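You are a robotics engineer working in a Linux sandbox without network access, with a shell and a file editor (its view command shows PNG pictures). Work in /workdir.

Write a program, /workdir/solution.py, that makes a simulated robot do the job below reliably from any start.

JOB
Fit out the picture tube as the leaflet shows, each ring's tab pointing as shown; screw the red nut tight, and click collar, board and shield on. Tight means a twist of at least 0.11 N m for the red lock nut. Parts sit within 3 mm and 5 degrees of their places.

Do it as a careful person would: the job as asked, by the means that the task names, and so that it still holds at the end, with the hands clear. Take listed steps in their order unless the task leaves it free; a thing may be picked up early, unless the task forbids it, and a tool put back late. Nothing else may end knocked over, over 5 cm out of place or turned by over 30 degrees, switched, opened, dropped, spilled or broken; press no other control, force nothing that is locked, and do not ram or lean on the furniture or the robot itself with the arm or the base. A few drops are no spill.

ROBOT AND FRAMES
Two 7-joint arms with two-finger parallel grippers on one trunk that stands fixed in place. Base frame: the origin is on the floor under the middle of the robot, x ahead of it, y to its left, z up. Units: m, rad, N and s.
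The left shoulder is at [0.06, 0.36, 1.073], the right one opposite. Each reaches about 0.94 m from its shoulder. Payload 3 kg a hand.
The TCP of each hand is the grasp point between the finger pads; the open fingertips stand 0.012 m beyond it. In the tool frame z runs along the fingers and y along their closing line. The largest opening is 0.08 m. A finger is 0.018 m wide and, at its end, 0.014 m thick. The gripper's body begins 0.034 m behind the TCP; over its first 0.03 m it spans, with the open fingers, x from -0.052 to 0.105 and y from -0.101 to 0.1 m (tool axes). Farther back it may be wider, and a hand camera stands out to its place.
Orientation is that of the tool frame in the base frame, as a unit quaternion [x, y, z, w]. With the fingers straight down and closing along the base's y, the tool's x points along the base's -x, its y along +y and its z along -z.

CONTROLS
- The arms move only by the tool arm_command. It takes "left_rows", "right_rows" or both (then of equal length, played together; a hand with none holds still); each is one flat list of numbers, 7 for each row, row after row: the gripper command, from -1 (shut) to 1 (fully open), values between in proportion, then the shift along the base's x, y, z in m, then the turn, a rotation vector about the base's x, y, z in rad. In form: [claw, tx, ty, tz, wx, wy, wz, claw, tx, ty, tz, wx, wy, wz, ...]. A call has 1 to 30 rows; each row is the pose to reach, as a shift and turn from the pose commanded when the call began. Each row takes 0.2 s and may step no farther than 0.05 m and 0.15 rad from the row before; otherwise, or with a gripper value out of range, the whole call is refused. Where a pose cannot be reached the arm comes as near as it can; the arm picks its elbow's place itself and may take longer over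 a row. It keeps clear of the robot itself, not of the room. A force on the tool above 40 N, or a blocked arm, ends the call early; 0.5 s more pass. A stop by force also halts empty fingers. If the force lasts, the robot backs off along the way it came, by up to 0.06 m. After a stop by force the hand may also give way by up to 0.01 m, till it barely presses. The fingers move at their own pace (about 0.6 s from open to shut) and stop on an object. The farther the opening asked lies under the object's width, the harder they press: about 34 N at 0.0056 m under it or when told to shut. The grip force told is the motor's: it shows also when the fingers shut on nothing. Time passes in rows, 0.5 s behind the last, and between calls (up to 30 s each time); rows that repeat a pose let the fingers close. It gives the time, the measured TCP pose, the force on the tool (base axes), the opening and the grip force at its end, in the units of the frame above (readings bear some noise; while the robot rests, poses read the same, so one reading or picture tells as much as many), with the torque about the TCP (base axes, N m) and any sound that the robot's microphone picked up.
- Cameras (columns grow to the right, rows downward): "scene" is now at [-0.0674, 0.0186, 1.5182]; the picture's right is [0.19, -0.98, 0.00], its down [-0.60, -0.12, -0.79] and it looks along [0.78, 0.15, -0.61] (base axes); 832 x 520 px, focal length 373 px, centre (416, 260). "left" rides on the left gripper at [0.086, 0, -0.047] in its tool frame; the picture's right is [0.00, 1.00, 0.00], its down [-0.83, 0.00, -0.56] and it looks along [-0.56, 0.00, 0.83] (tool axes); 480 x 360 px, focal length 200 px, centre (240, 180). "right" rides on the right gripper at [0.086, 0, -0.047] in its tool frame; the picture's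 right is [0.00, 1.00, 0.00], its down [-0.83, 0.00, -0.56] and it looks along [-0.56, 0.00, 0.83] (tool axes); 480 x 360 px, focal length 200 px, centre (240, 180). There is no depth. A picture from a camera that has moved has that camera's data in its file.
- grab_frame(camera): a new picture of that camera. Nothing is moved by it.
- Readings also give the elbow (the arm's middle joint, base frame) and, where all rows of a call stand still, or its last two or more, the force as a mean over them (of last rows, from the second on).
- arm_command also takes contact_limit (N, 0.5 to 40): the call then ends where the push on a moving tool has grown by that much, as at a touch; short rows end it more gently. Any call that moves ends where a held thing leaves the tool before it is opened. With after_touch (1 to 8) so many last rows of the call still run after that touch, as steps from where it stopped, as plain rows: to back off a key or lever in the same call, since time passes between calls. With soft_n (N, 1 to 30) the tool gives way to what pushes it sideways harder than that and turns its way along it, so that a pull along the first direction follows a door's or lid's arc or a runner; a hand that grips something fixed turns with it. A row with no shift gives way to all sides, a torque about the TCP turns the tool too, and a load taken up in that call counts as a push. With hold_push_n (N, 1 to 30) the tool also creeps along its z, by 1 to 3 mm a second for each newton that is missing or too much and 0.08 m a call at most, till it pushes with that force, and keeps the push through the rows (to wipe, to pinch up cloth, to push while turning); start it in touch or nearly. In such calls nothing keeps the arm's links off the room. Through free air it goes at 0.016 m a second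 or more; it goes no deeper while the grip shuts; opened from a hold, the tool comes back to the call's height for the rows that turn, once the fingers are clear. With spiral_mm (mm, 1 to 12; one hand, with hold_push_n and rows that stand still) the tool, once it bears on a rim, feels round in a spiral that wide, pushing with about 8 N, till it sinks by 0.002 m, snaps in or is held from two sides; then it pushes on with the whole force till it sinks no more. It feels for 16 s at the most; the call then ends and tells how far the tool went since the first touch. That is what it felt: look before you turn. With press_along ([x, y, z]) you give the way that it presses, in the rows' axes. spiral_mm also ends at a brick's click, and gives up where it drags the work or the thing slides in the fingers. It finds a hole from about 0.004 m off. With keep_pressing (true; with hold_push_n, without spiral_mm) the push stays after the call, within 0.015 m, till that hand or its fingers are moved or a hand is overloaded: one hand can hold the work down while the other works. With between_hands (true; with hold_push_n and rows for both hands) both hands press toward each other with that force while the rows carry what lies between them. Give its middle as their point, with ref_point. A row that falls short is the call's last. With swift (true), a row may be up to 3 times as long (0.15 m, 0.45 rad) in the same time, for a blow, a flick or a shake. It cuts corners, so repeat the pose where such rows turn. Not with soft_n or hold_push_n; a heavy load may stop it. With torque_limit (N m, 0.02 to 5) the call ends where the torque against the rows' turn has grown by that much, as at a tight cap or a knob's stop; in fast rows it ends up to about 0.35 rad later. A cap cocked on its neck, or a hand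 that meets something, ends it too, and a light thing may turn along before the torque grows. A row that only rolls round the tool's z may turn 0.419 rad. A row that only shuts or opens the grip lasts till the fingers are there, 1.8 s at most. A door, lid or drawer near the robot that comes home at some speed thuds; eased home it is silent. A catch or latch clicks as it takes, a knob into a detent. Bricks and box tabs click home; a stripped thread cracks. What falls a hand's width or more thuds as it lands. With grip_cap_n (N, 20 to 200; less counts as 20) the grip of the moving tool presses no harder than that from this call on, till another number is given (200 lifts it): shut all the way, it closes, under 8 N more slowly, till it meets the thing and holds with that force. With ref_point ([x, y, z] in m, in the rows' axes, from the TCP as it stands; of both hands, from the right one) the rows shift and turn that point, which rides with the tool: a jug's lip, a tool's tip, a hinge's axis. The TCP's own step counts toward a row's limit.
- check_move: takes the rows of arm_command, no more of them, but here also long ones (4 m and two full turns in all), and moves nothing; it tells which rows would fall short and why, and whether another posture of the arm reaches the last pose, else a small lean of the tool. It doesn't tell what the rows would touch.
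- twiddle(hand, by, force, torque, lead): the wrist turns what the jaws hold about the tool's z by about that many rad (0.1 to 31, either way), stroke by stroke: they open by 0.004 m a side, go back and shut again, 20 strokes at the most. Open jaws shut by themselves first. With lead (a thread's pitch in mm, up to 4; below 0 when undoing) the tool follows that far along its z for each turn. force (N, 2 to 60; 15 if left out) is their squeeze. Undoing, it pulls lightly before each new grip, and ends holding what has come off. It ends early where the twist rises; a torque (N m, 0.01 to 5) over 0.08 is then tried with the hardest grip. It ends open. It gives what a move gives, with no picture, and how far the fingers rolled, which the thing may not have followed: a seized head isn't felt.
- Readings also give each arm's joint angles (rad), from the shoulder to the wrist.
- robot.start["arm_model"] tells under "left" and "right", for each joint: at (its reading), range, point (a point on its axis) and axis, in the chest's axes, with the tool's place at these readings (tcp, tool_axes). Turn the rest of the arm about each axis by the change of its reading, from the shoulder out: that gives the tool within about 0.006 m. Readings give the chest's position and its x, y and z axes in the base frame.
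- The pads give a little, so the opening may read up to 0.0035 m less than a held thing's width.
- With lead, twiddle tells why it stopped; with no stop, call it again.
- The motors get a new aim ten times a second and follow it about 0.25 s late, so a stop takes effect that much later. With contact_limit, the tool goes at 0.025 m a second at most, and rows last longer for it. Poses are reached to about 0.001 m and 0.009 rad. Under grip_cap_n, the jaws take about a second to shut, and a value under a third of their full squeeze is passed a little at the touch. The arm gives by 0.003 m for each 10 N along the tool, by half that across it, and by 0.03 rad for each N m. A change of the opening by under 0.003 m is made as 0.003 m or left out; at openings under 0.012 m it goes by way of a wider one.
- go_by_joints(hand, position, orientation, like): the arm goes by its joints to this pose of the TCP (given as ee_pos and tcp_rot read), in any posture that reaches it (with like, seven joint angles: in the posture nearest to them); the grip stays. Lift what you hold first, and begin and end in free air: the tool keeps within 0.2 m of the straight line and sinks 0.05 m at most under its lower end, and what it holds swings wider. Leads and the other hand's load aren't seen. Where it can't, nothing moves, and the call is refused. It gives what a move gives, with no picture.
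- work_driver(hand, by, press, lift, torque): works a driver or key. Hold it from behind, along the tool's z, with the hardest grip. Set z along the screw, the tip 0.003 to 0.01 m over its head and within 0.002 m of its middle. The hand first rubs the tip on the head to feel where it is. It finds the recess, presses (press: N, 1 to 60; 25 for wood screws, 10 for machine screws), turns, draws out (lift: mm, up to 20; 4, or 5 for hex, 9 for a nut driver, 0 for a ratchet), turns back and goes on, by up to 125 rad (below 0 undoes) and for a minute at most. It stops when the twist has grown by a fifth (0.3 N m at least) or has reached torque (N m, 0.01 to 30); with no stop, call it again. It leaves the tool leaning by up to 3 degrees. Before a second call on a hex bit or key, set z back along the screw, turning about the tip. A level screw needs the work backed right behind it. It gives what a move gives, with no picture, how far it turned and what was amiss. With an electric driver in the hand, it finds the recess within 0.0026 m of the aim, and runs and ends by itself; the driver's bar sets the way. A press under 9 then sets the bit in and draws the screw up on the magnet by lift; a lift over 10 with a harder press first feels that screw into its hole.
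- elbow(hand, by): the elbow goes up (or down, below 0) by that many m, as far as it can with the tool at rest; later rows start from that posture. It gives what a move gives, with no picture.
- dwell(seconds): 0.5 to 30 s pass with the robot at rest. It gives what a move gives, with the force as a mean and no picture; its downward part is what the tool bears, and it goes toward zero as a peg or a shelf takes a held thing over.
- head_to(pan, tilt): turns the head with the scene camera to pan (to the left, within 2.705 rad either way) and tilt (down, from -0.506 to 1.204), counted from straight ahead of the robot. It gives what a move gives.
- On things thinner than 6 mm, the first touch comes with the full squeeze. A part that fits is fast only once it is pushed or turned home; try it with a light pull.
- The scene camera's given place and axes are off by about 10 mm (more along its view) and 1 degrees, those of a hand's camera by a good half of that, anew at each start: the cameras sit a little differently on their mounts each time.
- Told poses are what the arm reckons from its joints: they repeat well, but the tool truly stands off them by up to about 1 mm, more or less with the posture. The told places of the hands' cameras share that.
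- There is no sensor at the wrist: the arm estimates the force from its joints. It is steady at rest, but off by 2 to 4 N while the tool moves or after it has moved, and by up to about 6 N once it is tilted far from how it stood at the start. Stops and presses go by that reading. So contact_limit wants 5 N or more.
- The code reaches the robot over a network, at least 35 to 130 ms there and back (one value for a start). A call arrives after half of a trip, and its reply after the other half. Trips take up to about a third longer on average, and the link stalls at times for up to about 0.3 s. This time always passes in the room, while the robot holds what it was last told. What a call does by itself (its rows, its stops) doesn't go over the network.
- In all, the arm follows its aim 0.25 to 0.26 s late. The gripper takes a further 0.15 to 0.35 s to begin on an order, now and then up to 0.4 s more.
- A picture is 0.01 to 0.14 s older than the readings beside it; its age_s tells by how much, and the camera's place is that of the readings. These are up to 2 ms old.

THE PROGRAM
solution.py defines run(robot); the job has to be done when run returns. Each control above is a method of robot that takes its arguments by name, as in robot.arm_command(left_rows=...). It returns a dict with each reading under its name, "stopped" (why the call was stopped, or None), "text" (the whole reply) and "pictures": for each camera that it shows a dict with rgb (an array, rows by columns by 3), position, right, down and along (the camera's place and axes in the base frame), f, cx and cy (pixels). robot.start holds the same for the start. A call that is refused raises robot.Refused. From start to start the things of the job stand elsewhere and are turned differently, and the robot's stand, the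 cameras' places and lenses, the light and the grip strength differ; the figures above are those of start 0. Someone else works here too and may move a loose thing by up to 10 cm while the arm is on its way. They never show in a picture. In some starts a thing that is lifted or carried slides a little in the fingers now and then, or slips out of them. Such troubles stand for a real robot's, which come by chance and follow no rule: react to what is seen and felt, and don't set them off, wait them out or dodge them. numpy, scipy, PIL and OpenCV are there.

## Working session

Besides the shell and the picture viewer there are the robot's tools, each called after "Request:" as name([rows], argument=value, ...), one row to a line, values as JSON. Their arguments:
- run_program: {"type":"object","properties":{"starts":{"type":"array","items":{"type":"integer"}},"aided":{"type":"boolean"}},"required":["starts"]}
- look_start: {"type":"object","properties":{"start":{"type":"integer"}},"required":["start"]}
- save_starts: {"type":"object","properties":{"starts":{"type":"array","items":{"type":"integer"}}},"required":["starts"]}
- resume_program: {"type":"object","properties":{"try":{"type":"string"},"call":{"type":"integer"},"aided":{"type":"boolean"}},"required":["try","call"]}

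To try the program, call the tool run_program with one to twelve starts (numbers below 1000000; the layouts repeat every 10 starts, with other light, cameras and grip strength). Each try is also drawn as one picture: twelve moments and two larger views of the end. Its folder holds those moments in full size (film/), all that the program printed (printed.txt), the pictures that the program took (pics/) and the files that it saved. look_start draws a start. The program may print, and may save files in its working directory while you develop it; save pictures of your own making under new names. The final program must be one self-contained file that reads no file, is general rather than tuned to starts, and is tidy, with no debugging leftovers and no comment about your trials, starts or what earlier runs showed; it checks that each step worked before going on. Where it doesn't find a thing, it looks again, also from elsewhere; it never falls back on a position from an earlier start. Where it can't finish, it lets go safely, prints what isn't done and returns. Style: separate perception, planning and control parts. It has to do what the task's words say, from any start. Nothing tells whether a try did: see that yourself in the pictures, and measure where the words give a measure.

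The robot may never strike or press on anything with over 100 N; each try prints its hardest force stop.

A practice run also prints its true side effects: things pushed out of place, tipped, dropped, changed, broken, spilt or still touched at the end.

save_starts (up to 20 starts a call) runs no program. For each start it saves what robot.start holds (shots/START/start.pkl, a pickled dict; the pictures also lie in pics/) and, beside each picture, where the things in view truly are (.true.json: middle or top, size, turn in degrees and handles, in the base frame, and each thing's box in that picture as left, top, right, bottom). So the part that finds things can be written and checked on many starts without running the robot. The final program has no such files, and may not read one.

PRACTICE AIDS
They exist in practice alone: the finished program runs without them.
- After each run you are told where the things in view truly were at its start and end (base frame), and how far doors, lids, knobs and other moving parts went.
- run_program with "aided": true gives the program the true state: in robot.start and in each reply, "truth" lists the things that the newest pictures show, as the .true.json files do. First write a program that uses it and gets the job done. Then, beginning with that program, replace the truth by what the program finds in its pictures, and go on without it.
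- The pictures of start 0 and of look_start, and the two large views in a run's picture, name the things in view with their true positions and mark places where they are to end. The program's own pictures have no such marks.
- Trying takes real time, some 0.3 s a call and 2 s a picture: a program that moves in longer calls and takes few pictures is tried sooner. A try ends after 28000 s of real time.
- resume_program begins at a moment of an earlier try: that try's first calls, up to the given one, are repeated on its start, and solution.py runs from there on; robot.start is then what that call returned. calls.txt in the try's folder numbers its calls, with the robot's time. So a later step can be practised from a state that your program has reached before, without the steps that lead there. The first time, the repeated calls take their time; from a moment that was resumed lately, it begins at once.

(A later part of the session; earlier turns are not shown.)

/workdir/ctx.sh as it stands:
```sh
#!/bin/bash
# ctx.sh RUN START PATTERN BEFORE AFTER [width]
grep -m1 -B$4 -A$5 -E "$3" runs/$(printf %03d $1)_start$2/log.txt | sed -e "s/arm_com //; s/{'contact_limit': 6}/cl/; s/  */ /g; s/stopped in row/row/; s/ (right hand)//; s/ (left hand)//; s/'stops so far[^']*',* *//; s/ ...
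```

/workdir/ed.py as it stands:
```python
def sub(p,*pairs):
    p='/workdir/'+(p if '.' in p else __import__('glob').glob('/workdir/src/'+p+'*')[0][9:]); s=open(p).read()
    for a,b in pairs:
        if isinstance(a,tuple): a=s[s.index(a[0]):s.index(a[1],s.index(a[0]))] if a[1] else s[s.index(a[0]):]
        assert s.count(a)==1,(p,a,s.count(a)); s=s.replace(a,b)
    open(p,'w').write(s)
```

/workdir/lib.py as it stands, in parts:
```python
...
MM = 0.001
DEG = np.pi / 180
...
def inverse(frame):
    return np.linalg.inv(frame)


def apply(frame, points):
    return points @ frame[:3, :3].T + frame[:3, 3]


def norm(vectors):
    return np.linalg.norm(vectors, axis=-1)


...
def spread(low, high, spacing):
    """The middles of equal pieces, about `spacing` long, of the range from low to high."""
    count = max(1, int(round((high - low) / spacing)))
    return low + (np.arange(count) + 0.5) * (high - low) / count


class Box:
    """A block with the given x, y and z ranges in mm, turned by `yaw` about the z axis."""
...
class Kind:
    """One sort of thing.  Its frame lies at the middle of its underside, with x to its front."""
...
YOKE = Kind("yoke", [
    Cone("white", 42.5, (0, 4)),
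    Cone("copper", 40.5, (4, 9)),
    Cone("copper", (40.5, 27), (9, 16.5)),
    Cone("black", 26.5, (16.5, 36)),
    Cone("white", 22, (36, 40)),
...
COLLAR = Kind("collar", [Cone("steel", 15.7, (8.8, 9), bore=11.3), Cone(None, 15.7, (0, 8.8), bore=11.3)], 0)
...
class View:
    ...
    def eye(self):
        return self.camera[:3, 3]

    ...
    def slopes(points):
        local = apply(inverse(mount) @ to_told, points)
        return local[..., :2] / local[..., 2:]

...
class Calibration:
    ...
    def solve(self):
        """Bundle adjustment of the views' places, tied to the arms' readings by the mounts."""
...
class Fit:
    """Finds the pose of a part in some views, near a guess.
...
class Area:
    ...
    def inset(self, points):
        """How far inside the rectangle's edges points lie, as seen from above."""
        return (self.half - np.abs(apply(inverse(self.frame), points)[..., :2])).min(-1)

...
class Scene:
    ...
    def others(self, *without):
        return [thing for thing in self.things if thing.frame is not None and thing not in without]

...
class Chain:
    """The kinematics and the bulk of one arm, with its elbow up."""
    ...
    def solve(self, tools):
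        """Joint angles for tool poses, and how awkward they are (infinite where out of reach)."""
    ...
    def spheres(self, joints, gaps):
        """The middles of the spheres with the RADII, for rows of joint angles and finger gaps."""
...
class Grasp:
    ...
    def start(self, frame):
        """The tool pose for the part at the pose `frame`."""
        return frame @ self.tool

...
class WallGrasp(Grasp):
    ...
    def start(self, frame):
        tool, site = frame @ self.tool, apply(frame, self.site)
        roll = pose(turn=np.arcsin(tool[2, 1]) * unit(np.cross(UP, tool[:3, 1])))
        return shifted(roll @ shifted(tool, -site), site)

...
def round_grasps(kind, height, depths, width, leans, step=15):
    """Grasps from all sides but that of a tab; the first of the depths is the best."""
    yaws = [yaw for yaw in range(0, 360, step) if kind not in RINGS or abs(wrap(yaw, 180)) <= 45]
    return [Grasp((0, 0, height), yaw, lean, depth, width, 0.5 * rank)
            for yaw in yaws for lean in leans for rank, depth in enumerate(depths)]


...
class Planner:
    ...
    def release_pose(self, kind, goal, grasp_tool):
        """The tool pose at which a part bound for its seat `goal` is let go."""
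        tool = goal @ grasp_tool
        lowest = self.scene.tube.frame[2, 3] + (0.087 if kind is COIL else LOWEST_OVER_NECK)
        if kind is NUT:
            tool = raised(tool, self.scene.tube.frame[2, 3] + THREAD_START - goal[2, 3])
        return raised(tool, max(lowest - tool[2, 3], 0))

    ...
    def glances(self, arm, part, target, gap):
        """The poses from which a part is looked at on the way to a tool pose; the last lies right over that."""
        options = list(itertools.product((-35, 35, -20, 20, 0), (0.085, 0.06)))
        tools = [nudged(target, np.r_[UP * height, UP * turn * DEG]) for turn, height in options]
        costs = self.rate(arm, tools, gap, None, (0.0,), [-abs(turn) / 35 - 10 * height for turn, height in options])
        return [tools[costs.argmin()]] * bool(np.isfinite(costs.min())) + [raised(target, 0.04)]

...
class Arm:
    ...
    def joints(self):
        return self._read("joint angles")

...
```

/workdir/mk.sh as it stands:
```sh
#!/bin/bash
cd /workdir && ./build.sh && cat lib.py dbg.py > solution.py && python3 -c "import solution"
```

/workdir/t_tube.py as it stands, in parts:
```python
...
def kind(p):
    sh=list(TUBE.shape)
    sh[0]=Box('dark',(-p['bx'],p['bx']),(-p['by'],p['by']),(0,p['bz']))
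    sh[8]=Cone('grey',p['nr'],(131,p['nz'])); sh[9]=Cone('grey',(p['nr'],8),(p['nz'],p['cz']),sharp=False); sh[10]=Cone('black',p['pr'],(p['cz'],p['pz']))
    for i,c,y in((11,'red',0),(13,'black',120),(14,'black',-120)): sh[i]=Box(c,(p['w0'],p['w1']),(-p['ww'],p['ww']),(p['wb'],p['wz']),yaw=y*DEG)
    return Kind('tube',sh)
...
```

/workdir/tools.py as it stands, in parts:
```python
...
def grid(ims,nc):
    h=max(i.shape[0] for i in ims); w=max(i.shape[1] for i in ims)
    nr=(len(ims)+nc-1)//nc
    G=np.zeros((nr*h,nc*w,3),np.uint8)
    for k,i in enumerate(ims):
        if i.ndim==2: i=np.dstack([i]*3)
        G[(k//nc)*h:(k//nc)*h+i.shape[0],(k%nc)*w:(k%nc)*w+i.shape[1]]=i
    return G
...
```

```bash
cd /workdir && cat > /tmp/e1.py <<'E'
from ed import sub
sub('20',('''BULGE = Kind("funnel", [Box(None, (-x, x), (-y, y), z) for x, y, z in ((50, 89, (22, 48)), (44, 82, (48, 58)), (36, 74, (58, 68)))])''',
'''BULGE = Kind("funnel", [Box(None, (-x, x), (-y, y), z)
                        for x, y, z in ((50, 89, (22, 48)), (44, 82, (48, 58)), (36, 74, (58, 68)))])'''),
('''LATEST_TOUCH = {YOKE: 30 * MM, COLLAR: 5 * MM}  # how far over its seat a well-aimed part may first bear
''','''YOKE_PLAY = 30 * MM  # how far over its seat the yoke may bear on the funnel and still settle when let go
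'''))
sub('70',('LATEST_TOUCH.get(kind, 5 * MM)','(YOKE_PLAY if kind is YOKE else 5 * MM)'))
sub('42',('''    fit = Fit(scene.tube.kind, views, scene.tube.frame, doubt, others=[*scene.others(scene.tube), *hidden_by], search=slack > 2 * MM)
''','''    others = [*scene.others(scene.tube), *hidden_by]
    fit = Fit(scene.tube.kind, views, scene.tube.frame, doubt, others=others, search=slack > 2 * MM)
'''),
('''        found = Fit(kind, views, guess, [side, side, rise, tilt, tilt, turn if kind.period else 0.1 * DEG], others=others)
''','''        doubt = [side, side, rise, tilt, tilt, turn if kind.period else 0.1 * DEG]
        found = Fit(kind, views, guess, doubt, others=others)
'''))
sub('50',('''    spheres += [(87, 0, -49, 22, 0), (78, 0, -76, 18, 0), (50, 0, -90, 16, 0), (0, 68, -122, 25, 0), (0, -68, -122, 25, 0)]
''','''    spheres += [(87, 0, -49, 22, 0), (78, 0, -76, 18, 0), (50, 0, -90, 16, 0)]
    spheres += [(0, y, -122, 25, 0) for y in (68, -68)]
'''),
('''            step = np.linalg.solve(slopes @ slopes.transpose(0, 2, 1) + 2e-5 * np.eye(6), slopes @ miss[..., None])[..., 0]
''','''            damped = slopes @ slopes.transpose(0, 2, 1) + 2e-5 * np.eye(6)
            step = np.linalg.solve(damped, slopes @ miss[..., None])[..., 0]
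'''),
('''        hand = self.HAND[:, :3] + np.multiply.outer(np.broadcast_to(gaps, len(joints)) / 2, np.outer(self.HAND[:, 4], (0, 1, 0)))
''','''        outward = np.outer(self.HAND[:, 4], (0, 1, 0))
        hand = self.HAND[:, :3] + np.multiply.outer(np.broadcast_to(gaps, len(joints)) / 2, outward)
'''))
sub('52',('''                   for site, yaw, width in holds for flip in (0, 180) for lean in (0, -10, 10, -20, 20) for deeper in (1.5, 0)]
''','''                   for site, yaw, width in holds for flip in (0, 180)
                   for lean in (0, -10, 10, -20, 20) for deeper in (1.5, 0)]
'''),
('''    sides = [(side + sign * offset, cost) for side, offsets, cost in
             ((0, (30, 36), 0), (180, (30, 36), 0), (90, (25,), 1.5), (270, (25,), 1.5)) for offset in offsets for sign in (-1, 1)]
    bearings, costs = np.transpose(sides)
''','''    sides = ((0, (30, 36), 0), (180, (30, 36), 0), (90, (25,), 1.5), (270, (25,), 1.5))
    bearings, costs = np.transpose([(side + sign * offset, cost) for side, offsets, cost in sides
                                    for offset in offsets for sign in (-1, 1)])
'''),
('''        return round_grasps(kind, 66, (4,), 28.6, steep[:5]) + round_grasps(kind, 66, (4,), 28.6, (*steep[5:], -56, -63), 5)
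''','''        return (round_grasps(kind, 66, (4,), 28.6, steep[:5])
                + round_grasps(kind, 66, (4,), 28.6, (*steep[5:], -56, -63), step=5))
'''),
('''        return [grasp for lean in slight[:5] for grasp in round_grasps(kind, 4.5, (10.3 + abs(lean) / 14,), 31.4, (lean,))]
''','''        return [grasp for lean in slight[:5]
                for grasp in round_grasps(kind, 4.5, (10.3 + abs(lean) / 14,), 31.4, (lean,))]
'''))
sub('54',('''        tools = [self.release_pose(part.kind, goal, grasp.tool) if fitting else goal @ grasp.tool for grasp, goal in pairs]
''','''        tools = [self.release_pose(part.kind, goal, grasp.tool) if fitting else goal @ grasp.tool
                 for grasp, goal in pairs]
'''),
('''        points = apply(table.frame, np.array(list(itertools.product(*(spread(-h, h, 0.01) for h in table.half), [0]))))
        points = points[(table.inset(points) > radius + 0.02) & (apply(inverse(table.frame), points)[:, 0] < 0.06 - radius)]
''','''        grid = np.array(list(itertools.product(*(spread(-half, half, 0.01) for half in table.half), [0])))
        points = apply(table.frame, grid)
        points = points[(table.inset(points) > radius + 0.02) & (grid[:, 0] < 0.06 - radius)]
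'''),
('''                theirs = other.chain.spheres(other.joints[None], other.gap)[0]
                apart = norm(centres[:, radii > 0.01, None] - theirs[Chain.RADII > 0.01]) - Chain.RADII[Chain.RADII > 0.01]
''','''                bulky = Chain.RADII > 0.01
                theirs = other.chain.spheres(other.joints[None], other.gap)[0, bulky]
                apart = norm(centres[:, radii > 0.01, None] - theirs) - Chain.RADII[bulky]
'''))
E
python3 - < /tmp/e1.py; cat build.sh; ./mk.sh; awk 'length>120{print FILENAME": "FNR": "length}' lib.py
cat > lint.py <<'E'
import ast,re,collections
s=open('lib.py').read(); t=ast.parse(s)
names=collections.Counter(re.findall(r'[A-Za-z_]\w*',s))
for n in ast.walk(t):
    if isinstance(n,(ast.FunctionDef,ast.ClassDef)) and names[n.name]<2: print('unused',n.name)
    if isinstance(n,ast.FunctionDef):
        st={x.id for x in ast.walk(n) if isinstance(x,ast.Name) and isinstance(x.ctx,ast.Store)}|{a.arg for a in n.args.args}
        ld={x.id for x in ast.walk(n) if isinstance(x,ast.Name) and isinstance(x.ctx,ast.Load)}
        u=st-ld-{'_','self'}
        if u: print(n.name,'unused vars',u)
for n in t.body:
    if isinstance(n,ast.Assign):
        for x in ast.walk(n):
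            if isinstance(x,ast.Name) and isinstance(x.ctx,ast.Store) and names[x.id]<2: print('unused const',x.id)
print('triple blanks',[s[:m.start()].count('\n') for m in re.finditer(r'\n\n\n\n',s)], 'lines',s.count('\n'))
for m in re.finditer(r'[^\n]\n\n?(def |class |@functools|# ====)',s):
    l=s[:m.start()+1].split('\n')[-1]
    if not l.startswith(('@','# ')): print('blank?',s[:m.start()].count('\n'),l[:50])
E
python3 lint.py; OMP_NUM_THREADS=1 timeout 550 python3 t_sim.py "0 7" "1" parts 2>&1 | tail -8 | cut -c1-300
```

```text
#!/bin/bash
cd /workdir && cat src/*.py > lib.py && python3 -c "import lib"
edges unused vars {'eye'}
glances unused vars {'part'}
unused const TRAY
unused const YOKE_REST
unused const BOARD_REST
triple blanks [] lines 2682
Traceback (most recent call last):
  File "/workdir/t_sim.py", line 69, in <module>
    for seed in eval(sys.argv[2]):
                ~~~~^^^^^^^^^^^^^
TypeError: 'int' object is not iterable
```

```bash
cd /workdir && cat > /tmp/e1.py <<'E'
from ed import sub
sub('54',('def glances(self, arm, part, target, gap):','def glances(self, arm, target, gap):'))
sub('70',('glances(arm, part, target, opening)','glances(arm, target, opening)'))
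sub('20',('STANDS = TRAY, YOKE_REST, BOARD_REST = [','STANDS = ['))
E
python3 - < /tmp/e1.py; ./mk.sh; grep -n "TRAY\|YOKE_REST\|BOARD_REST\|glances" t_sim.py t_drop.py off.py dbg.py drop.py; cat t_sim.py;  OMP_NUM_THREADS=1 timeout 550 python3 t_sim.py "[0,7]" "[1]" parts 2>&1 | tail -8 | cut -c1-300
```

```text
"kinematic whole-job simulation. usage: t_sim.py layouts seeds [tube|parts]"
import sys,time,os
from off import *
import lib
SRC={0:(30,50),1:(30,51),2:(25,42),3:(30,53),4:(30,54),5:(25,45),6:(30,56),7:(30,57),8:(25,48),9:(25,49)}
class SimArm(Arm):
    tool=property(lambda s:s.aim); joints=property(lambda s:s.chain.solve(s.aim[None])[0][0])
    gap=property(lambda s:s.opening if s.opening>0 else s.width)
    def follow(s,tools,**o): s.aim=list(tools)[-1]; s.parked=False
    def settle(s,t): s.aim=t
    def sink(s,level,beyond=0): s.aim=raised(s.aim,level-s.aim[2,3]); return beyond==8*MM
    def set_fingers(s,o):
        s.opening=o
        if o>0: s.load=None
    def press(s,f,tools=None,**o):
        s.link.fast=True
        if tools: s.aim=tools[-1]
    def twist(s,*a): return True
    def take_posture(s,j): pass
class SimJob(Job):
    def look(s,arm): return None
    def find(s,t): t.lost=False
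    def take(s,part,plan): plan.arm.width=plan.grasp.width; s.out.append('%s:%s%s%.1f'%(part.kind.name[:3],plan.arm.hand[0],'' if plan.fits else '>',plan.cost)); Job.take(s,part,plan)
    def drag(s,part,plan):
        plan.arm.width=0; c=s.link.fast; Job.drag(s,part,plan); s.link.fast=c; s.out.append('%s:drag'%part.kind.name[:3])
        if part.kind is not COIL: part.frame=upright(np.r_[part.frame[:2,3],s.scene.table.level],yaw_of(part.frame)+plan.turn)
    def inspect(s,arm,part):
        part.frame=s.scene.seat_of(part); part.lost=False
        try:
            if part.kind is COIL:
                for k in range(4): part.frame=shifted(s.scene.seat_of(part),2.5*MM*heading(0.5+k*np.pi/2)); s.planner.centring(part)
            if part.kind in RINGS: s.planner.pinch(part,part.frame)
        except Failed as e: s.out.append('(%s)'%e)
        part.frame=s.scene.seat_of(part)
        return True
    def survey(s): pass
    def gauge_tube(s): pass
    def recover(s): 
        s.out.append('RECOVER'); Job.recover(s)
lib.confirm=lambda *a:None; lib.held_pose=lambda *a:None; lib.track_tube=lambda *a:None
def base(L):
    d=D(*SRC[L]); f='v/sim%d.pkl'%L
    if not os.path.exists(f):
        st=P(d,steps(d,'track_tube')[0])[0]; j=job_at(d,st)
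        if SRC[L][0]<26: add_stands(j,d)
        sc=j.scene; st['frames']=[t.frame for t in [sc.tube,sc.stands[0],*sc.parts,*sc.stands[1:]]]; st['lost']=[x is None for x in st['frames']]
        pickle.dump((st,sc.clutter.corner,np.float16(sc.clutter.grid)),open(f,'wb'))
    st,c,g=pickle.load(open(f,'rb')); j=job_at(d,st); j.scene.clutter.corner,j.scene.clutter.grid=c,np.float64(g)
    j.__class__=SimJob; j.out=[]
    for a in j.arms: a.__class__=SimArm; a.aim=j.planner.rest_pose(a); a.parked=True; a.width=0; a.opening=0.04
    return j
def displace(j,t,rng):
    sc=j.scene; f0=t.frame; fl=sc.floor
    for _ in range(500):
        sh=rng.uniform(0.04,0.1)*heading(rng.uniform(0,7)); f=shifted(f0,sh)
        if t is not sc.tube: f=upright(np.r_[f[:2,3],sc.floor(f[None,:3,3])[0]],yaw_of(f0)+rng.uniform(-1,1))
        pts=apply(f,t.kind.skin); low=pts[pts[:,2]<f[2,3]+0.025]
        bodies=[b for b in sc.others(t) if b.kind not in STANDS or t is sc.tube]+sc.fixtures+[Body(POSTS[b.kind],b.frame) for b in sc.stands if b.frame is not None]
        room=min(min(b.distance(pts).min() for b in bodies),sc.clutter.distance(pts).min(),min(Body(t.kind,f).distance(apply(b.frame,b.kind.skin)).min() for b in bodies))
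        if room>6*MM and sc.table.inset(pts).min()>0.005 and np.ptp(sc.floor(low))<MM: t.frame=f; return sh
def one(L,seed,mode):
    j=base(L); rng=np.random.default_rng(seed*10+L); t0=time.time(); note=''
    if seed and mode=='tube': note=displace(j,j.scene.tube,rng); note=None if note is None else (note[:2]*1000).round()
    if mode=='parts':
        for i in (1,10,11,0,8,9,2):
            if not j.scene.burdens(j.scene.parts[i]): displace(j,j.scene.parts[i],rng)
    return j,note
if __name__=='__main__':
  for seed in eval(sys.argv[2]):
    for L in eval(sys.argv[1]):
        j,note=one(L,seed,sys.argv[3]); t0=time.time()
        try: j.run(); j.withdraw(); r='ok'
        except Failed as e: r='FAIL %s'%e
        o=[x for x in j.out if not (x[:3] in('spa','pur','gre','yel','nut','col') and '>' not in x and float(x[5:])<4)] 
        print('L%d s%d'%(L,seed),note,r,'%.0fs'%(time.time()-t0),' '.join(o)[:260],flush=True)
L0 s1  ok 32s coi:l1.0 boa:drag boa:drag yok:l>3.2 yok:l0.9 nut:r>1.7 boa:l0.5 shi:drag shi:r>1.8 shi:l1.4
L7 s1  FAIL the shield is out of reach 32s coi:r0.9 yok:r1.0 pur:r>3.1 nut:r>3.1 boa:r1.4 RECOVER RECOVER RECOVER RECOVER RECOVER RECOVER RECOVER RECOVER
```

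```bash
cd /workdir; cp -r src src_bak_ctx9; mkdir -p bg && cp lib.py off.py t_sim.py tools.py bg/ && ln -sfn ../v bg/v && cd bg && (OMP_NUM_THREADS=1 nohup nice -n 19 python3 t_sim.py "range(10)" "range(1,9)" parts > ../sim_parts.txt 2>&1 &) ; sleep 1; echo started
```

```text
started
```

Request:
run_program(starts=[80,83,84,87,81,85,88,97])

```text
start 80: the program ran to its end; ended at 793 s after 420 calls; force stops 0; side effects: none; picture: runs/035_start80/film.png
truly, at the start (base frame, m): picture tube middle [0.695, 0.164, 0.968], turned -76.0 degrees; blue degaussing coil middle [0.703, 0.435, 0.865], turned 9.0 degrees; deflection yoke middle [0.669, 0.47, 0.903], turned -132.0 degrees; purple magnet ring middle [0.685, -0.018, 0.878], turned -90.0 degrees; white spacer middle [0.76, -0.018, 0.878], turned -90.0 degrees; green magnet ring middle [0.684, -0.085, 0.878], turned -90.0 degrees; white spacer middle [0.76, -0.085, 0.878], turned -90.0 degrees; yellow magnet ring middle [0.684, -0.151, 0.878], turned -90.0 degrees; white spacer middle [0.759, -0.152, 0.878], turned -90.0 degrees; red lock nut middle [0.759, -0.219, 0.88], turned 0.0 degrees; steel neck collar middle [0.691, -0.218, 0.88], turned 0.0 degrees; brown neck board middle [0.962, 0.206, 0.871], turned 37.0 degrees; tin shield middle [0.72, -0.285, 0.867], turned 156.0 degrees; ring board middle [0.705, -0.118, 0.869], turned -90.0 degrees
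truly, at the end (base frame, m): picture tube middle [0.695, 0.164, 0.968], turned -76.0 degrees; blue degaussing coil middle [0.696, 0.165, 0.887], turned 104.0 degrees; deflection yoke middle [0.694, 0.164, 0.999], turned -74.0 degrees; purple magnet ring middle [0.693, 0.171, 1.006], turned -163.0 degrees; white spacer middle [0.694, 0.165, 1.027], turned -98.0 degrees; green magnet ring middle [0.687, 0.163, 1.015], turned -74.0 degrees; yellow magnet ring middle [0.696, 0.157, 1.023], turned 16.0 degrees; red lock nut middle [0.694, 0.164, 1.034], turned -21.0 degrees; steel neck collar middle [0.695, 0.164, 1.045], turned -6.0 degrees; brown neck board middle [0.695, 0.164, 1.076], turned -76.0 degrees; tin shield middle [0.7, 0.165, 1.087], turned 104.0 degrees
truly, parts that move: small spray bottle trigger turns from 0 (shut) to 20 (open) degrees: -0 at the start, -0 to -0 on the way, -0 at the end; right door of the cupboard turns from 0 (shut) to 110 (open) degrees: 0 at the start, 0 to 0 on the way, 0 at the end
cpu 90 views 101 elbow -0.384 x13 loose []

start 83: the program ran to its end; ended at 709 s after 363 calls; force stops 0; side effects: none; picture: runs/035_start83/film.png
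truly, at the start (base frame, m): picture tube middle [0.705, 0.044, 0.968], turned -85.0 degrees; blue degaussing coil middle [0.786, 0.298, 0.865], turned 91.0 degrees; deflection yoke middle [0.94, 0.112, 0.902], turned 136.0 degrees; purple magnet ring middle [0.725, -0.12, 0.878], turned -90.0 degrees; white spacer middle [0.8, -0.12, 0.878], turned -90.0 degrees; green magnet ring middle [0.725, -0.187, 0.878], turned -90.0 degrees; white spacer middle [0.8, -0.187, 0.878], turned -90.0 degrees; yellow magnet ring middle [0.725, -0.253, 0.878], turned -90.0 degrees; white spacer middle [0.8, -0.253, 0.878], turned -90.0 degrees; red lock nut middle [0.8, -0.32, 0.88], turned 0.0 degrees; steel neck collar middle [0.732, -0.32, 0.88], turned 0.0 degrees; brown neck board middle [0.946, 0.4, 0.875], turned 87.0 degrees; tin shield middle [0.739, -0.389, 0.867], turned 86.0 degrees; ring board middle [0.745, -0.22, 0.869], turned -90.0 degrees
truly, at the end (base frame, m): picture tube middle [0.705, 0.044, 0.968], turned -85.0 degrees; blue degaussing coil middle [0.704, 0.045, 0.887], turned 95.0 degrees; deflection yoke middle [0.703, 0.044, 0.999], turned -84.0 degrees; purple magnet ring middle [0.703, 0.052, 1.006], turned -174.0 degrees; white spacer middle [0.704, 0.045, 1.027], turned -88.0 degrees; green magnet ring middle [0.697, 0.044, 1.015], turned -86.0 degrees; white spacer middle [0.705, 0.044, 1.019], turned -83.0 degrees; yellow magnet ring middle [0.705, 0.038, 1.023], turned 5.0 degrees; white spacer middle [0.705, 0.045, 1.01], turned -83.0 degrees; red lock nut middle [0.704, 0.045, 1.034], turned -18.0 degrees; steel neck collar middle [0.705, 0.044, 1.045], turned 4.0 degrees; brown neck board middle [0.705, 0.044, 1.076], turned -85.0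 degrees; tin shield middle [0.711, 0.045, 1.087], turned 95.0 degrees
truly, parts that move: small spray bottle trigger turns from 0 (shut) to 20 (open) degrees: -0 at the start, -0 to -0 on the way, -0 at the end
cpu 80 views 89 elbow -0.390 x5 loose []

start 84: the program ran to its end; ended at 890 s after 447 calls; force stops 0; side effects: none; picture: runs/035_start84/film.png
truly, at the start (base frame, m): picture tube middle [0.671, 0.167, 0.968], turned 105.0 degrees; blue degaussing coil middle [0.698, 0.436, 0.865], turned 12.0 degrees; deflection yoke middle [0.634, 0.42, 0.903], turned 89.0 degrees; purple magnet ring middle [0.685, -0.033, 0.878], turned -85.0 degrees; white spacer middle [0.76, -0.026, 0.878], turned -85.0 degrees; green magnet ring middle [0.691, -0.099, 0.878], turned -85.0 degrees; white spacer middle [0.766, -0.092, 0.878], turned -85.0 degrees; yellow magnet ring middle [0.697, -0.165, 0.878], turned -85.0 degrees; white spacer middle [0.772, -0.158, 0.878], turned -85.0 degrees; red lock nut middle [0.778, -0.225, 0.88], turned 5.0 degrees; steel neck collar middle [0.711, -0.231, 0.88], turned 5.0 degrees; brown neck board middle [0.931, 0.191, 0.871], turned 169.0 degrees; tin shield middle [0.621, -0.053, 0.875], turned 171.0 degrees; ring board middle [0.714, -0.13, 0.869], turned -85.0 degrees; small spray bottle trigger middle [0.72, 0.619, 1.04], turned to -0.0 degrees (shut 0.0, open 20.0)
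truly, at the end (base frame, m): picture tube middle [0.671, 0.167, 0.968], turned 105.0 degrees; blue degaussing coil middle [0.672, 0.167, 0.887], turned -76.0 degrees; deflection yoke middle [0.672, 0.167, 0.999], turned 106.0 degrees; purple magnet ring middle [0.673, 0.159, 1.006], turned 16.0 degrees; white spacer middle [0.671, 0.167, 1.027], turned -91.0 degrees; green magnet ring middle [0.679, 0.169, 1.015], turned 106.0 degrees; yellow magnet ring middle [0.67, 0.174, 1.023], turned -164.0 degrees; red lock nut middle [0.671, 0.167, 1.034], turned -16.0 degrees; steel neck collar middle [0.671, 0.167, 1.045], turned -20.0 degrees; brown neck board middle [0.671, 0.167, 1.076], turned 105.0 degrees; tin shield middle [0.665, 0.165, 1.087], turned 105.0 degrees
truly, parts that move: small spray bottle trigger turns from 0 (shut) to 20 (open) degrees: -0 at the start, -0 to -0 on the way, -0 at the end; right door of the cupboard turns from 0 (shut) to 110 (open) degrees: 0 at the start, 0 to 0 on the way, 0 at the end
309 attempt: the yoke is not in its place
cpu 92 views 101 elbow -0.415 x17 loose []

start 87: the program ran to its end; ended at 663 s after 341 calls; force stops 0; side effects: none; picture: runs/035_start87/film.png
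truly, at the start (base frame, m): picture tube middle [0.616, -0.299, 0.968], turned -141.0 degrees; blue degaussing coil middle [0.769, -0.063, 0.865], turned 47.0 degrees; deflection yoke middle [0.827, -0.222, 0.898], turned 126.0 degrees; purple magnet ring middle [0.482, -0.426, 0.878], turned -133.0 degrees; white spacer middle [0.537, -0.478, 0.878], turned -133.0 degrees; green magnet ring middle [0.436, -0.475, 0.878], turned -133.0 degrees; white spacer middle [0.491, -0.527, 0.878], turned -133.0 degrees; yellow magnet ring middle [0.39, -0.524, 0.878], turned -133.0 degrees; white spacer middle [0.446, -0.575, 0.878], turned -133.0 degrees; red lock nut middle [0.4, -0.624, 0.88], turned -43.0 degrees; steel neck collar middle [0.35, -0.578, 0.88], turned -43.0 degrees; brown neck board middle [0.836, -0.457, 0.871], turned 2.0 degrees; tin shield middle [0.335, -0.493, 0.875], turned 73.0 degrees; ring board middle [0.428, -0.513, 0.869], turned -133.0 degrees; leaflet middle [0.609, -0.645, 0.993], turned -133.0 degrees
truly, at the end (base frame, m): picture tube middle [0.616, -0.299, 0.968], turned -141.0 degrees; blue degaussing coil middle [0.615, -0.298, 0.887], turned 39.0 degrees; deflection yoke middle [0.615, -0.298, 0.999], turned -140.0 degrees; purple magnet ring middle [0.621, -0.294, 1.006], turned 129.0 degrees; white spacer middle [0.615, -0.299, 1.027], turned -141.0 degrees; green magnet ring middle [0.611, -0.293, 1.015], turned -141.0 degrees; yellow magnet ring middle [0.609, -0.303, 1.023], turned -51.0 degrees; red lock nut middle [0.615, -0.299, 1.034], turned -66.0 degrees; steel neck collar middle [0.616, -0.299, 1.045], turned -50.0 degrees; brown neck board middle [0.616, -0.299, 1.076], turned -141.0 degrees; tin shield middle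 [0.62, -0.303, 1.087], turned 39.0 degrees; ring board middle [0.428, -0.513, 0.869], turned -133.0 degrees; leaflet middle [0.609, -0.645, 0.993], turned -133.0 degrees
truly, parts that move: small spray bottle trigger turns from 0 (shut) to 20 (open) degrees: -0 at the start, -0 to -0 on the way, -0 at the end; right door of the cupboard turns from 0 (shut) to 110 (open) degrees: 0 at the start, 0 to 0 on the way, 0 at the end
132 attempt: the coil is not in its place
cpu 70 views 80 elbow -0.418 x7 loose []

start 81: the program ran to its end; ended at 699 s after 350 calls; force stops 0; side effects: none; picture: runs/035_start81/film.png
truly, at the start (base frame, m): picture tube middle [0.728, 0.195, 0.968], turned -94.0 degrees; blue degaussing coil middle [0.674, 0.44, 0.865], turned 84.0 degrees; deflection yoke middle [0.704, 0.483, 0.898], turned -58.0 degrees; purple magnet ring middle [0.672, 0.016, 0.878], turned -86.0 degrees; white spacer middle [0.747, 0.021, 0.878], turned -86.0 degrees; green magnet ring middle [0.677, -0.051, 0.878], turned -86.0 degrees; white spacer middle [0.752, -0.045, 0.878], turned -86.0 degrees; yellow magnet ring middle [0.681, -0.117, 0.878], turned -86.0 degrees; white spacer middle [0.756, -0.112, 0.878], turned -86.0 degrees; red lock nut middle [0.761, -0.179, 0.88], turned 4.0 degrees; steel neck collar middle [0.693, -0.183, 0.88], turned 4.0 degrees; brown neck board middle [0.827, 0.472, 0.871], turned 143.0 degrees; tin shield middle [0.588, -0.262, 0.867], turned -68.0 degrees; ring board middle [0.699, -0.082, 0.869], turned -86.0 degrees; small spray bottle trigger middle [0.72, 0.619, 1.04], turned to -0.0 degrees (shut 0.0, open 20.0)
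truly, at the end (base frame, m): picture tube middle [0.637, 0.178, 0.968], turned -93.0 degrees; blue degaussing coil middle [0.637, 0.177, 0.887], turned 90.0 degrees; deflection yoke middle [0.636, 0.179, 0.999], turned -91.0 degrees; purple magnet ring middle [0.636, 0.186, 1.006], turned 180.0 degrees; white spacer middle [0.636, 0.179, 1.027], turned -83.0 degrees; green magnet ring middle [0.629, 0.179, 1.015], turned -91.0 degrees; yellow magnet ring middle [0.636, 0.171, 1.023], turned 0.0 degrees; red lock nut middle [0.636, 0.179, 1.034], turned -12.0 degrees; steel neck collar middle [0.637, 0.178, 1.045], turned -1.0 degrees; brown neck board middle [0.637, 0.178, 1.076], turned -93.0 degrees; tin shield middle [0.643, 0.178, 1.087], turned -93.0 degrees
truly, parts that move: small spray bottle trigger turns from 0 (shut) to 20 (open) degrees: -0 at the start, -0 to -0 on the way, -0 at the end; right door of the cupboard turns from 0 (shut) to 110 (open) degrees: 0 at the start, 0 to 0 on the way, 0 at the end
123 attempt: the coil is not in its place
cpu 76 views 82 elbow -0.404 x10 loose []

start 85: the program ran to its end; ended at 781 s after 413 calls; force stops 1, the hardest at 40 N; side effects: none; picture: runs/035_start85/film.png
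truly, at the start (base frame, m): picture tube middle [0.694, 0.132, 0.968], turned -6.0 degrees; blue degaussing coil middle [0.688, 0.391, 0.865], turned 174.0 degrees; deflection yoke middle [0.67, 0.398, 0.898], turned -23.0 degrees; purple magnet ring middle [0.692, -0.038, 0.878], turned -88.0 degrees; white spacer middle [0.767, -0.036, 0.878], turned -88.0 degrees; green magnet ring middle [0.694, -0.105, 0.878], turned -88.0 degrees; white spacer middle [0.769, -0.103, 0.878], turned -88.0 degrees; yellow magnet ring middle [0.696, -0.172, 0.878], turned -88.0 degrees; white spacer middle [0.771, -0.169, 0.878], turned -88.0 degrees; red lock nut middle [0.774, -0.236, 0.88], turned 2.0 degrees; steel neck collar middle [0.706, -0.238, 0.88], turned 2.0 degrees; brown neck board middle [0.853, 0.464, 0.871], turned 1.0 degrees; tin shield middle [0.621, -0.217, 0.874], turned 171.0 degrees; small spray bottle trigger middle [0.72, 0.619, 1.04], turned to -0.0 degrees (shut 0.0, open 20.0); yoke rest middle [0.91, 0.335, 0.87], turned -90.0 degrees; ring board middle [0.715, -0.138, 0.869], turned -88.0 degrees
truly, at the end (base frame, m): picture tube middle [0.722, 0.188, 0.968], turned -6.0 degrees; blue degaussing coil middle [0.723, 0.188, 0.887], turned 174.0 degrees; deflection yoke middle [0.723, 0.187, 0.999], turned -6.0 degrees; purple magnet ring middle [0.715, 0.188, 1.006], turned -96.0 degrees; green magnet ring middle [0.722, 0.18, 1.015], turned -6.0 degrees; white spacer middle [0.723, 0.188, 1.027], turned -79.0 degrees; yellow magnet ring middle [0.73, 0.186, 1.023], turned 84.0 degrees; red lock nut middle [0.723, 0.188, 1.034], turned -4.0 degrees; steel neck collar middle [0.722, 0.188, 1.045], turned 6.0 degrees; brown neck board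 middle [0.722, 0.188, 1.076], turned -5.0 degrees; tin shield middle [0.723, 0.194, 1.087], turned 176.0 degrees
truly, parts that move: small spray bottle trigger turns from 0 (shut) to 20 (open) degrees: -0 at the start, -0 to -0 on the way, -0 at the end; right door of the cupboard turns from 0 (shut) to 110 (open) degrees: 0 at the start, 0 to 0 on the way, 0 at the end
78 go: the left arm did not get through (stopped in row 6 (left hand): the force on the tool passed its limit at 40 N
cpu 87 views 95 elbow -0.414 x8 loose []

start 88: the program ran to its end; ended at 873 s after 433 calls; force stops 0; side effects: none; picture: runs/035_start88/film.png
truly, at the start (base frame, m): picture tube middle [0.672, 0.147, 0.968], turned 84.0 degrees; blue degaussing coil middle [0.731, 0.473, 0.865], turned 175.0 degrees; deflection yoke middle [0.786, 0.357, 0.901], turned -90.0 degrees; purple magnet ring middle [0.68, -0.033, 0.878], turned -91.0 degrees; white spacer middle [0.755, -0.034, 0.878], turned -91.0 degrees; green magnet ring middle [0.679, -0.099, 0.878], turned -91.0 degrees; white spacer middle [0.754, -0.1, 0.878], turned -91.0 degrees; yellow magnet ring middle [0.678, -0.166, 0.878], turned -91.0 degrees; white spacer middle [0.753, -0.167, 0.878], turned -91.0 degrees; red lock nut middle [0.752, -0.234, 0.88], turned -1.0 degrees; steel neck collar middle [0.684, -0.233, 0.88], turned -1.0 degrees; brown neck board middle [0.952, 0.505, 0.871], turned -172.0 degrees; tin shield middle [0.583, -0.018, 0.867], turned 59.0 degrees; ring board middle [0.699, -0.133, 0.869], turned -91.0 degrees; small spray bottle trigger middle [0.72, 0.619, 1.04], turned to -0.0 degrees (shut 0.0, open 20.0)
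truly, at the end (base frame, m): picture tube middle [0.672, 0.147, 0.968], turned 84.0 degrees; blue degaussing coil middle [0.673, 0.147, 0.887], turned 84.0 degrees; deflection yoke middle [0.673, 0.147, 0.999], turned 85.0 degrees; purple magnet ring middle [0.671, 0.139, 1.006], turned -4.0 degrees; green magnet ring middle [0.68, 0.146, 1.015], turned 84.0 degrees; white spacer middle [0.672, 0.146, 1.027], turned -48.0 degrees; yellow magnet ring middle [0.673, 0.154, 1.023], turned 175.0 degrees; red lock nut middle [0.672, 0.147, 1.034], turned -21.0 degrees; steel neck collar middle [0.672, 0.147, 1.045], turned -10.0 degrees; brown neck board middle [0.672, 0.147, 1.076], turned 84.0 degrees; tin shield middle [0.666, 0.147, 1.087], turned 84.0 degrees
truly, parts that move: small spray bottle trigger turns from 0 (shut) to 20 (open) degrees: -0 at the start, -0 to -0 on the way, -0 at the end; right door of the cupboard turns from 0 (shut) to 110 (open) degrees: 0 at the start, 0 to 0 on the way, 0 at the end
151 attempt: the coil is not in its place
219 go: the left arm has no free way
228 go: the left arm has no free way
825 go: the shield slipped out of the fingers
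cpu 106 views 99 elbow -0.401 x11 loose []

start 97: the program ran to its end; ended at 655 s after 342 calls; force stops 0; side effects: none; picture: runs/035_start97/film.png
truly, at the start (base frame, m): picture tube middle [0.616, -0.299, 0.968], turned -141.0 degrees; blue degaussing coil middle [0.769, -0.063, 0.865], turned 47.0 degrees; deflection yoke middle [0.827, -0.222, 0.898], turned 126.0 degrees; purple magnet ring middle [0.482, -0.426, 0.878], turned -133.0 degrees; white spacer middle [0.537, -0.478, 0.878], turned -133.0 degrees; green magnet ring middle [0.436, -0.475, 0.878], turned -133.0 degrees; white spacer middle [0.491, -0.527, 0.878], turned -133.0 degrees; yellow magnet ring middle [0.39, -0.524, 0.878], turned -133.0 degrees; white spacer middle [0.446, -0.575, 0.878], turned -133.0 degrees; red lock nut middle [0.4, -0.624, 0.88], turned -43.0 degrees; steel neck collar middle [0.35, -0.578, 0.88], turned -43.0 degrees; brown neck board middle [0.836, -0.457, 0.871], turned 2.0 degrees; tin shield middle [0.335, -0.493, 0.875], turned 73.0 degrees; ring board middle [0.428, -0.513, 0.869], turned -133.0 degrees; leaflet middle [0.609, -0.645, 0.993], turned -133.0 degrees
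truly, at the end (base frame, m): picture tube middle [0.616, -0.299, 0.968], turned -141.0 degrees; blue degaussing coil middle [0.616, -0.298, 0.887], turned 39.0 degrees; deflection yoke middle [0.615, -0.298, 0.999], turned -140.0 degrees; purple magnet ring middle [0.621, -0.293, 1.006], turned 130.0 degrees; white spacer middle [0.616, -0.299, 1.027], turned -143.0 degrees; green magnet ring middle [0.611, -0.292, 1.015], turned -140.0 degrees; yellow magnet ring middle [0.61, -0.303, 1.023], turned -50.0 degrees; red lock nut middle [0.615, -0.298, 1.034], turned -63.0 degrees; steel neck collar middle [0.616, -0.299, 1.045], turned -50.0 degrees; brown neck board middle [0.616, -0.299, 1.076], turned -141.0 degrees; tin shield middle [0.619, -0.303, 1.087], turned 40.0 degrees; ring board middle [0.428, -0.513, 0.869], turned -133.0 degrees; leaflet middle [0.609, -0.645, 0.993], turned -133.0 degrees
truly, parts that move: small spray bottle trigger turns from 0 (shut) to 20 (open) degrees: -0 at the start, -0 to -0 on the way, -0 at the end; right door of the cupboard turns from 0 (shut) to 110 (open) degrees: 0 at the start, 0 to 0 on the way, 0 at the end
129 attempt: the coil is not in its place
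cpu 70 views 80 elbow -0.412 x6 loose []
```

```bash
cd /workdir; head -42 runs/035_start85/log.txt | cut -c1-260; echo; ./ctx.sh 35 81 'GAUGE' 2 8 200; echo; ./ctx.sh 35 88 'no free way' 6 14 200; cat sim_parts.txt | awk '{print $1,$2,$3,$4,$5,$6,$7,$8,$9}' | grep -c ok; grep FAIL sim_parts.txt | cut -c1-100
```

```text
   0 c0   SURVEY
  42 c32   find_things v16 tube [694, 132, 861]; coil [688, 391, 861]; yoke [668, 396, 864]; purple ring [700, -39, 877]; spacer [772, -170, 878]; green ring [702, -105, 876]; spacer [768, -36, 878]; yellow ring [704, -172, 878]; spacer [770, -103, 878]; nut [
  42 c32  GAUGE_TUBE
  74 c38   track_tube v19 [694.3, 132.3, 860.9] y-96 t0 LOST | 0.03/0.05
  74 c38   FIND tube
  78 c41       l arm_com {} [676.8, 132.1, 1088.9] F [0.6, -1.2, 0.1] gap 0.0801 J3 0.206 ['stopped in row 6 (left hand): the force on the tool passed its limit at 40 N (the readings are from after the stop)']
  78 c41     FAILED the left arm did not get through (stopped in row 6 (left hand): the force on the tool passed its limit at 40 N (the readings are from after the stop); the commanded pose is now the measured one)
  78 c41    find_things v20 tube [724, 187, 860]; coil [688, 391, 861]; yoke [668, 396, 864]; purple ring [700, -39, 877]; spacer [772, -170, 878]; green ring [702, -105, 876]; spacer [768, -36, 878]; yellow ring [704, -172, 878]; spacer [770, -103, 878]; nut 
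  87 c47   track_tube v23 [722.3, 186.9, 860.4] y-96 t0 | 0.56/0.76
  87 c47  ATTEMPT coil
  87 c47   APPROACH coil
  92 c51    confirm v25 coil [688.1, 390.7, 860.6] y84 t0 | 0.89/0.90 0.90/0.91 0.87/0.88 0.87/0.88
  92 c51   TAKE coil left yaw 265 lean 0 cost 0.5 goal [0.722, 0.187, 0.882]
 100 c56      l arm_com {'contact_limit': 6} [750.5, 460.3, 872.6] F [0.9, -1.7, 1.1] gap 0.0241 J3 -0.047 ['stopped in row 10 (left hand): TOUCH']
 105 c61    held_pose v26 coil [689.3, 390.5, 905.0] y85 t2 d[-0.9 -0.4  2.9 -0.6 -1.9 -0.7] | 0.91/0.85 0.89/0.85
 105 c61   LINE_UP
 112 c63    held_pose v27 coil [723.2, 187.0, 1126.7] y85 t1 d[-0.3 -0.2 -0.3 -0.   0.7 -0.3] | 0.85/0.92 0.90/0.94
 112 c63    track_tube v27 [722.7, 187.2, 860.4] y-96 t0 | 0.60/0.67
 116 c66   PUT_ON
 122 c67      l arm_com {'contact_limit': 6} [784.7, 256.3, 1047.7] F [-0.1, -1.3, -1.5] gap 0.009 J3 0.037 []
 129 c68      l arm_com {'contact_limit': 6} [785.3, 256.0, 958.0] F [-0.1, -0.5, -0.3] gap 0.009 J3 0.037 []
 130 c69      l arm_com {'contact_limit': 6} [785.4, 256.0, 943.5] F [0.5, -0.7, 0.3] gap 0.009 J3 0.035 []
 133 c72   fitted_pose v28 coil [722.9, 187.8, 883.0] y84 t0 off[ 0.2  0.6  0.6  0.1 -0.1  0.4] | 0.84/0.92 0.78/0.79 0.69/0.78 0.46/0.53
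 133 c72   track_tube v28 [722.8, 186.8, 860.4] y-96 t0 | 0.52/0.36
 133 c72  ATTEMPT yoke
 133 c72   APPROACH yoke
 138 c76    confirm v30 yoke [668.6, 395.7, 863.8] y-112 t5 | 0.62/0.57 0.68/0.73 0.66/0.73 0.56/0.64 0.61/0.76 0.60/0.76
 138 c76   TAKE yoke left yaw 150 lean 0 cost 0.9 goal [0.723, 0.187, 0.964]
 145 c79      l arm_com {'contact_limit': 6} [671.5, 400.3, 940.6] F [-0.4, -0.2, 0.3] gap 0.043 J3 -0.101 []
 149 c83    held_pose v31 yoke [670.1, 395.6, 910.1] y-113 t4 d[-0.4 -0.4 -0.1  0.3 -0.4  1.2] | 0.73/0.60 0.73/0.59
 149 c83   LINE_UP
 153 c85    held_pose v32 yoke [723.3, 186.7, 1094.5] y-95 t0 d[-0.1 -0.1 -0.3  0.1 -0.3 -0.7] | 0.69/0.61 0.70/0.59
 153 c85    track_tube v32 [722.4, 186.6, 860.4] y-96 t0 | 0.60/0.74
 157 c88   PUT_ON
 163 c89      l arm_com {'contact_limit': 6} [722.5, 186.5, 1077.7] F [0.0, -0.8, -2.3] gap 0.0286 J3 -0.021 []
 167 c90      l arm_com {'contact_limit': 6} [722.4, 186.7, 1042.2] F [-0.6, -1.2, 3.1] gap 0.0286 J3 -0.019 []
 170 c93   fitted_pose v33 yoke [722.4, 186.6, 964.7] y-97 t0 off[-0.1 -0.1  0.3  0.2 -0.4 -1.2] | 0.80/0.63 0.79/0.62 0.78/0.64 0.76/0.63
 170 c93   track_tube v33 [722.5, 186.8, 860.4] y-96 t0 | 0.45/0.66
 170 c93  ATTEMPT purple ring
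 170 c93   APPROACH purple ring
 175 c97    confirm v35 purple ring [698.7, -39.5, 877.4] y-178 t0 | 0.83/0.91 0.83/0.91 0.84/0.91 0.72/0.91 0.73/0.90 0.73/0.91
 175 c97   TAKE purple ring left yaw 225 lean 18 cost 0.6 goal [0.723, 0.187, 1.004]

 0 c0 SURVEY
 43 c32 find_things v16 tube [637, 179, 861]; coil [674, 440, 860]; yoke [701, 481, 864]; purple ring [679, 17, 876]; spacer [756, -112, 876]; green ring [683, -50, 876]; spacer [751, -45, 876]; yello
 43 c32 GAUGE_TUBE
 74 c38 track_tube v19 [636.3, 178.5, 861.3] y177 t0 | 0.53/0.77
 74 c38 ATTEMPT coil
 74 c38 APPROACH coil
 79 c42 confirm v21 coil [673.5, 440.3, 860.8] y175 t0 | 0.89/0.92 0.89/0.92 0.88/0.91 0.86/0.91
 79 c42 TAKE coil left yaw 85 lean 0 cost 0.4 goal [0.636, 0.179, 0.883]
 85 c46 l cl [743.9, 378.6, 872.3] F [-0.6, -0.4, 1.0] gap 0.0239 J3 0.08 []
 89 c50 held_pose v22 coil [673.6, 440.4, 892.7] y174 t9 d[ 0.2 1.2 12.7 -8.9 -0.3 0.3] | 0.87/0.79 0.94/0.91
 89 c50 LINE_UP

 180 c101 DRAG board left shift [-127.2 27. 0. ] turn 20
 186 c104 l cl [948.9, 510.9, 896.1] F [0.7, 0.2, 0.4] gap 0.0 J3 0.019 ['row 10: TOUCH']
 193 c105 l {'push': 8} [820.8, 534.2, 895.8] F [1.2, 0.7, 7.4] gap 0.0 J3 -0.23 []
 196 c107 APPROACH board
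 196 c107 FIND board
 209 c112 find_things v36 tube [672, 146, 861]; yoke [739, 478, 862]; purple ring [686, -33, 877]; spacer [752, -167, 878]; green ring [685, -99, 876]; spacer [754, -33, 877]; yellow ring [684, -166, 
 219 c115 FAILED the left arm has no free way
 219 c115 RECOVER
 228 c116 l {'contact_limit': 15} [829.8, 533.9, 1019.4] F [0.8, 0.2, 0.7] gap 0.014 J3 -0.216 []
 228 c116 APPROACH board
 228 c116 FAILED the left arm has no free way
 228 c116 RECOVER
 238 c117 l {'contact_limit': 15} [826.8, 533.8, 1051.8] F [0.1, 0.4, -0.6] gap 0.014 J3 -0.264 ['left hand out of reach, approached as far as the arm can: row 10 (row 10: the arm is stretched; short 
 238 c117 ATTEMPT yoke
 238 c117 APPROACH yoke
 246 c123 confirm v39 yoke [735.6, 477.4, 864.7] y-179 t4 | 0.63/0.61 0.72/0.79 0.71/0.79 0.62/0.60 0.71/0.78 0.71/0.79
 246 c123 TAKE yoke left yaw 225 lean 0 cost 1.3 goal [0.672, 0.146, 0.965]
 255 c128 l cl [741.0, 477.9, 941.8] F [0.2, 0.1, -0.4] gap 0.0431 J3 0.059 []
 259 c132 held_pose v40 yoke [734.7, 477.3, 911.2] y-179 t5 d[ 1.3 0.3 0. -0.2 0.9 0.1] | 0.65/0.68 0.65/0.67
 259 c132 LINE_UP
 268 c135 held_pose v41 yoke [670.4, 146.4, 1094.8] y-5 t1 d[-1.3 -0.2 -0.1 0.1 -1.3 -0.7] | 0.61/0.63 0.60/0.64
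13
L3 s1  FAIL the board is out of reach 30s coi:l0.9 RECOVER RECOVER yok:l>2.4 yok:l1.1 RECOVER RECOVE
L4 s1  FAIL the board is out of reach 19s coi:l1.1 RECOVER RECOVER yok:l1.0 RECOVER RECOVER nut:r>2.
L7 s1  FAIL the shield is out of reach 30s coi:r0.9 yok:r1.0 pur:r>3.1 nut:r>3.1 boa:r1.4 RECOVER RE
L8 s1  FAIL the board is out of reach 20s coi:l0.9 RECOVER RECOVER yok:l1.3 RECOVER RECOVER nut:r>3.
L9 s1  FAIL the left arm has no free way 87s coi:l0.9 yok:l>1.5 yok:l1.0 nut:r>1.8 col:r>1.2 RECOVER
L2 s2  FAIL the board is out of reach 20s coi:l0.9 RECOVER RECOVER yok:l0.9 RECOVER RECOVER nut:r>1.
L3 s2  FAIL the board is out of reach 29s coi:l0.8 RECOVER RECOVER yok:l>1.3 yok:l1.0 RECOVER RECOVE
L8 s2  FAIL the board is out of reach 20s coi:l1.0 RECOVER RECOVER yok:l1.3 RECOVER RECOVER nut:r>3.
L9 s2  FAIL the left arm has no free way 82s coi:l0.8 yok:l4.0 nut:r>1.8 col:r>1.1 RECOVER RECOVER R
```

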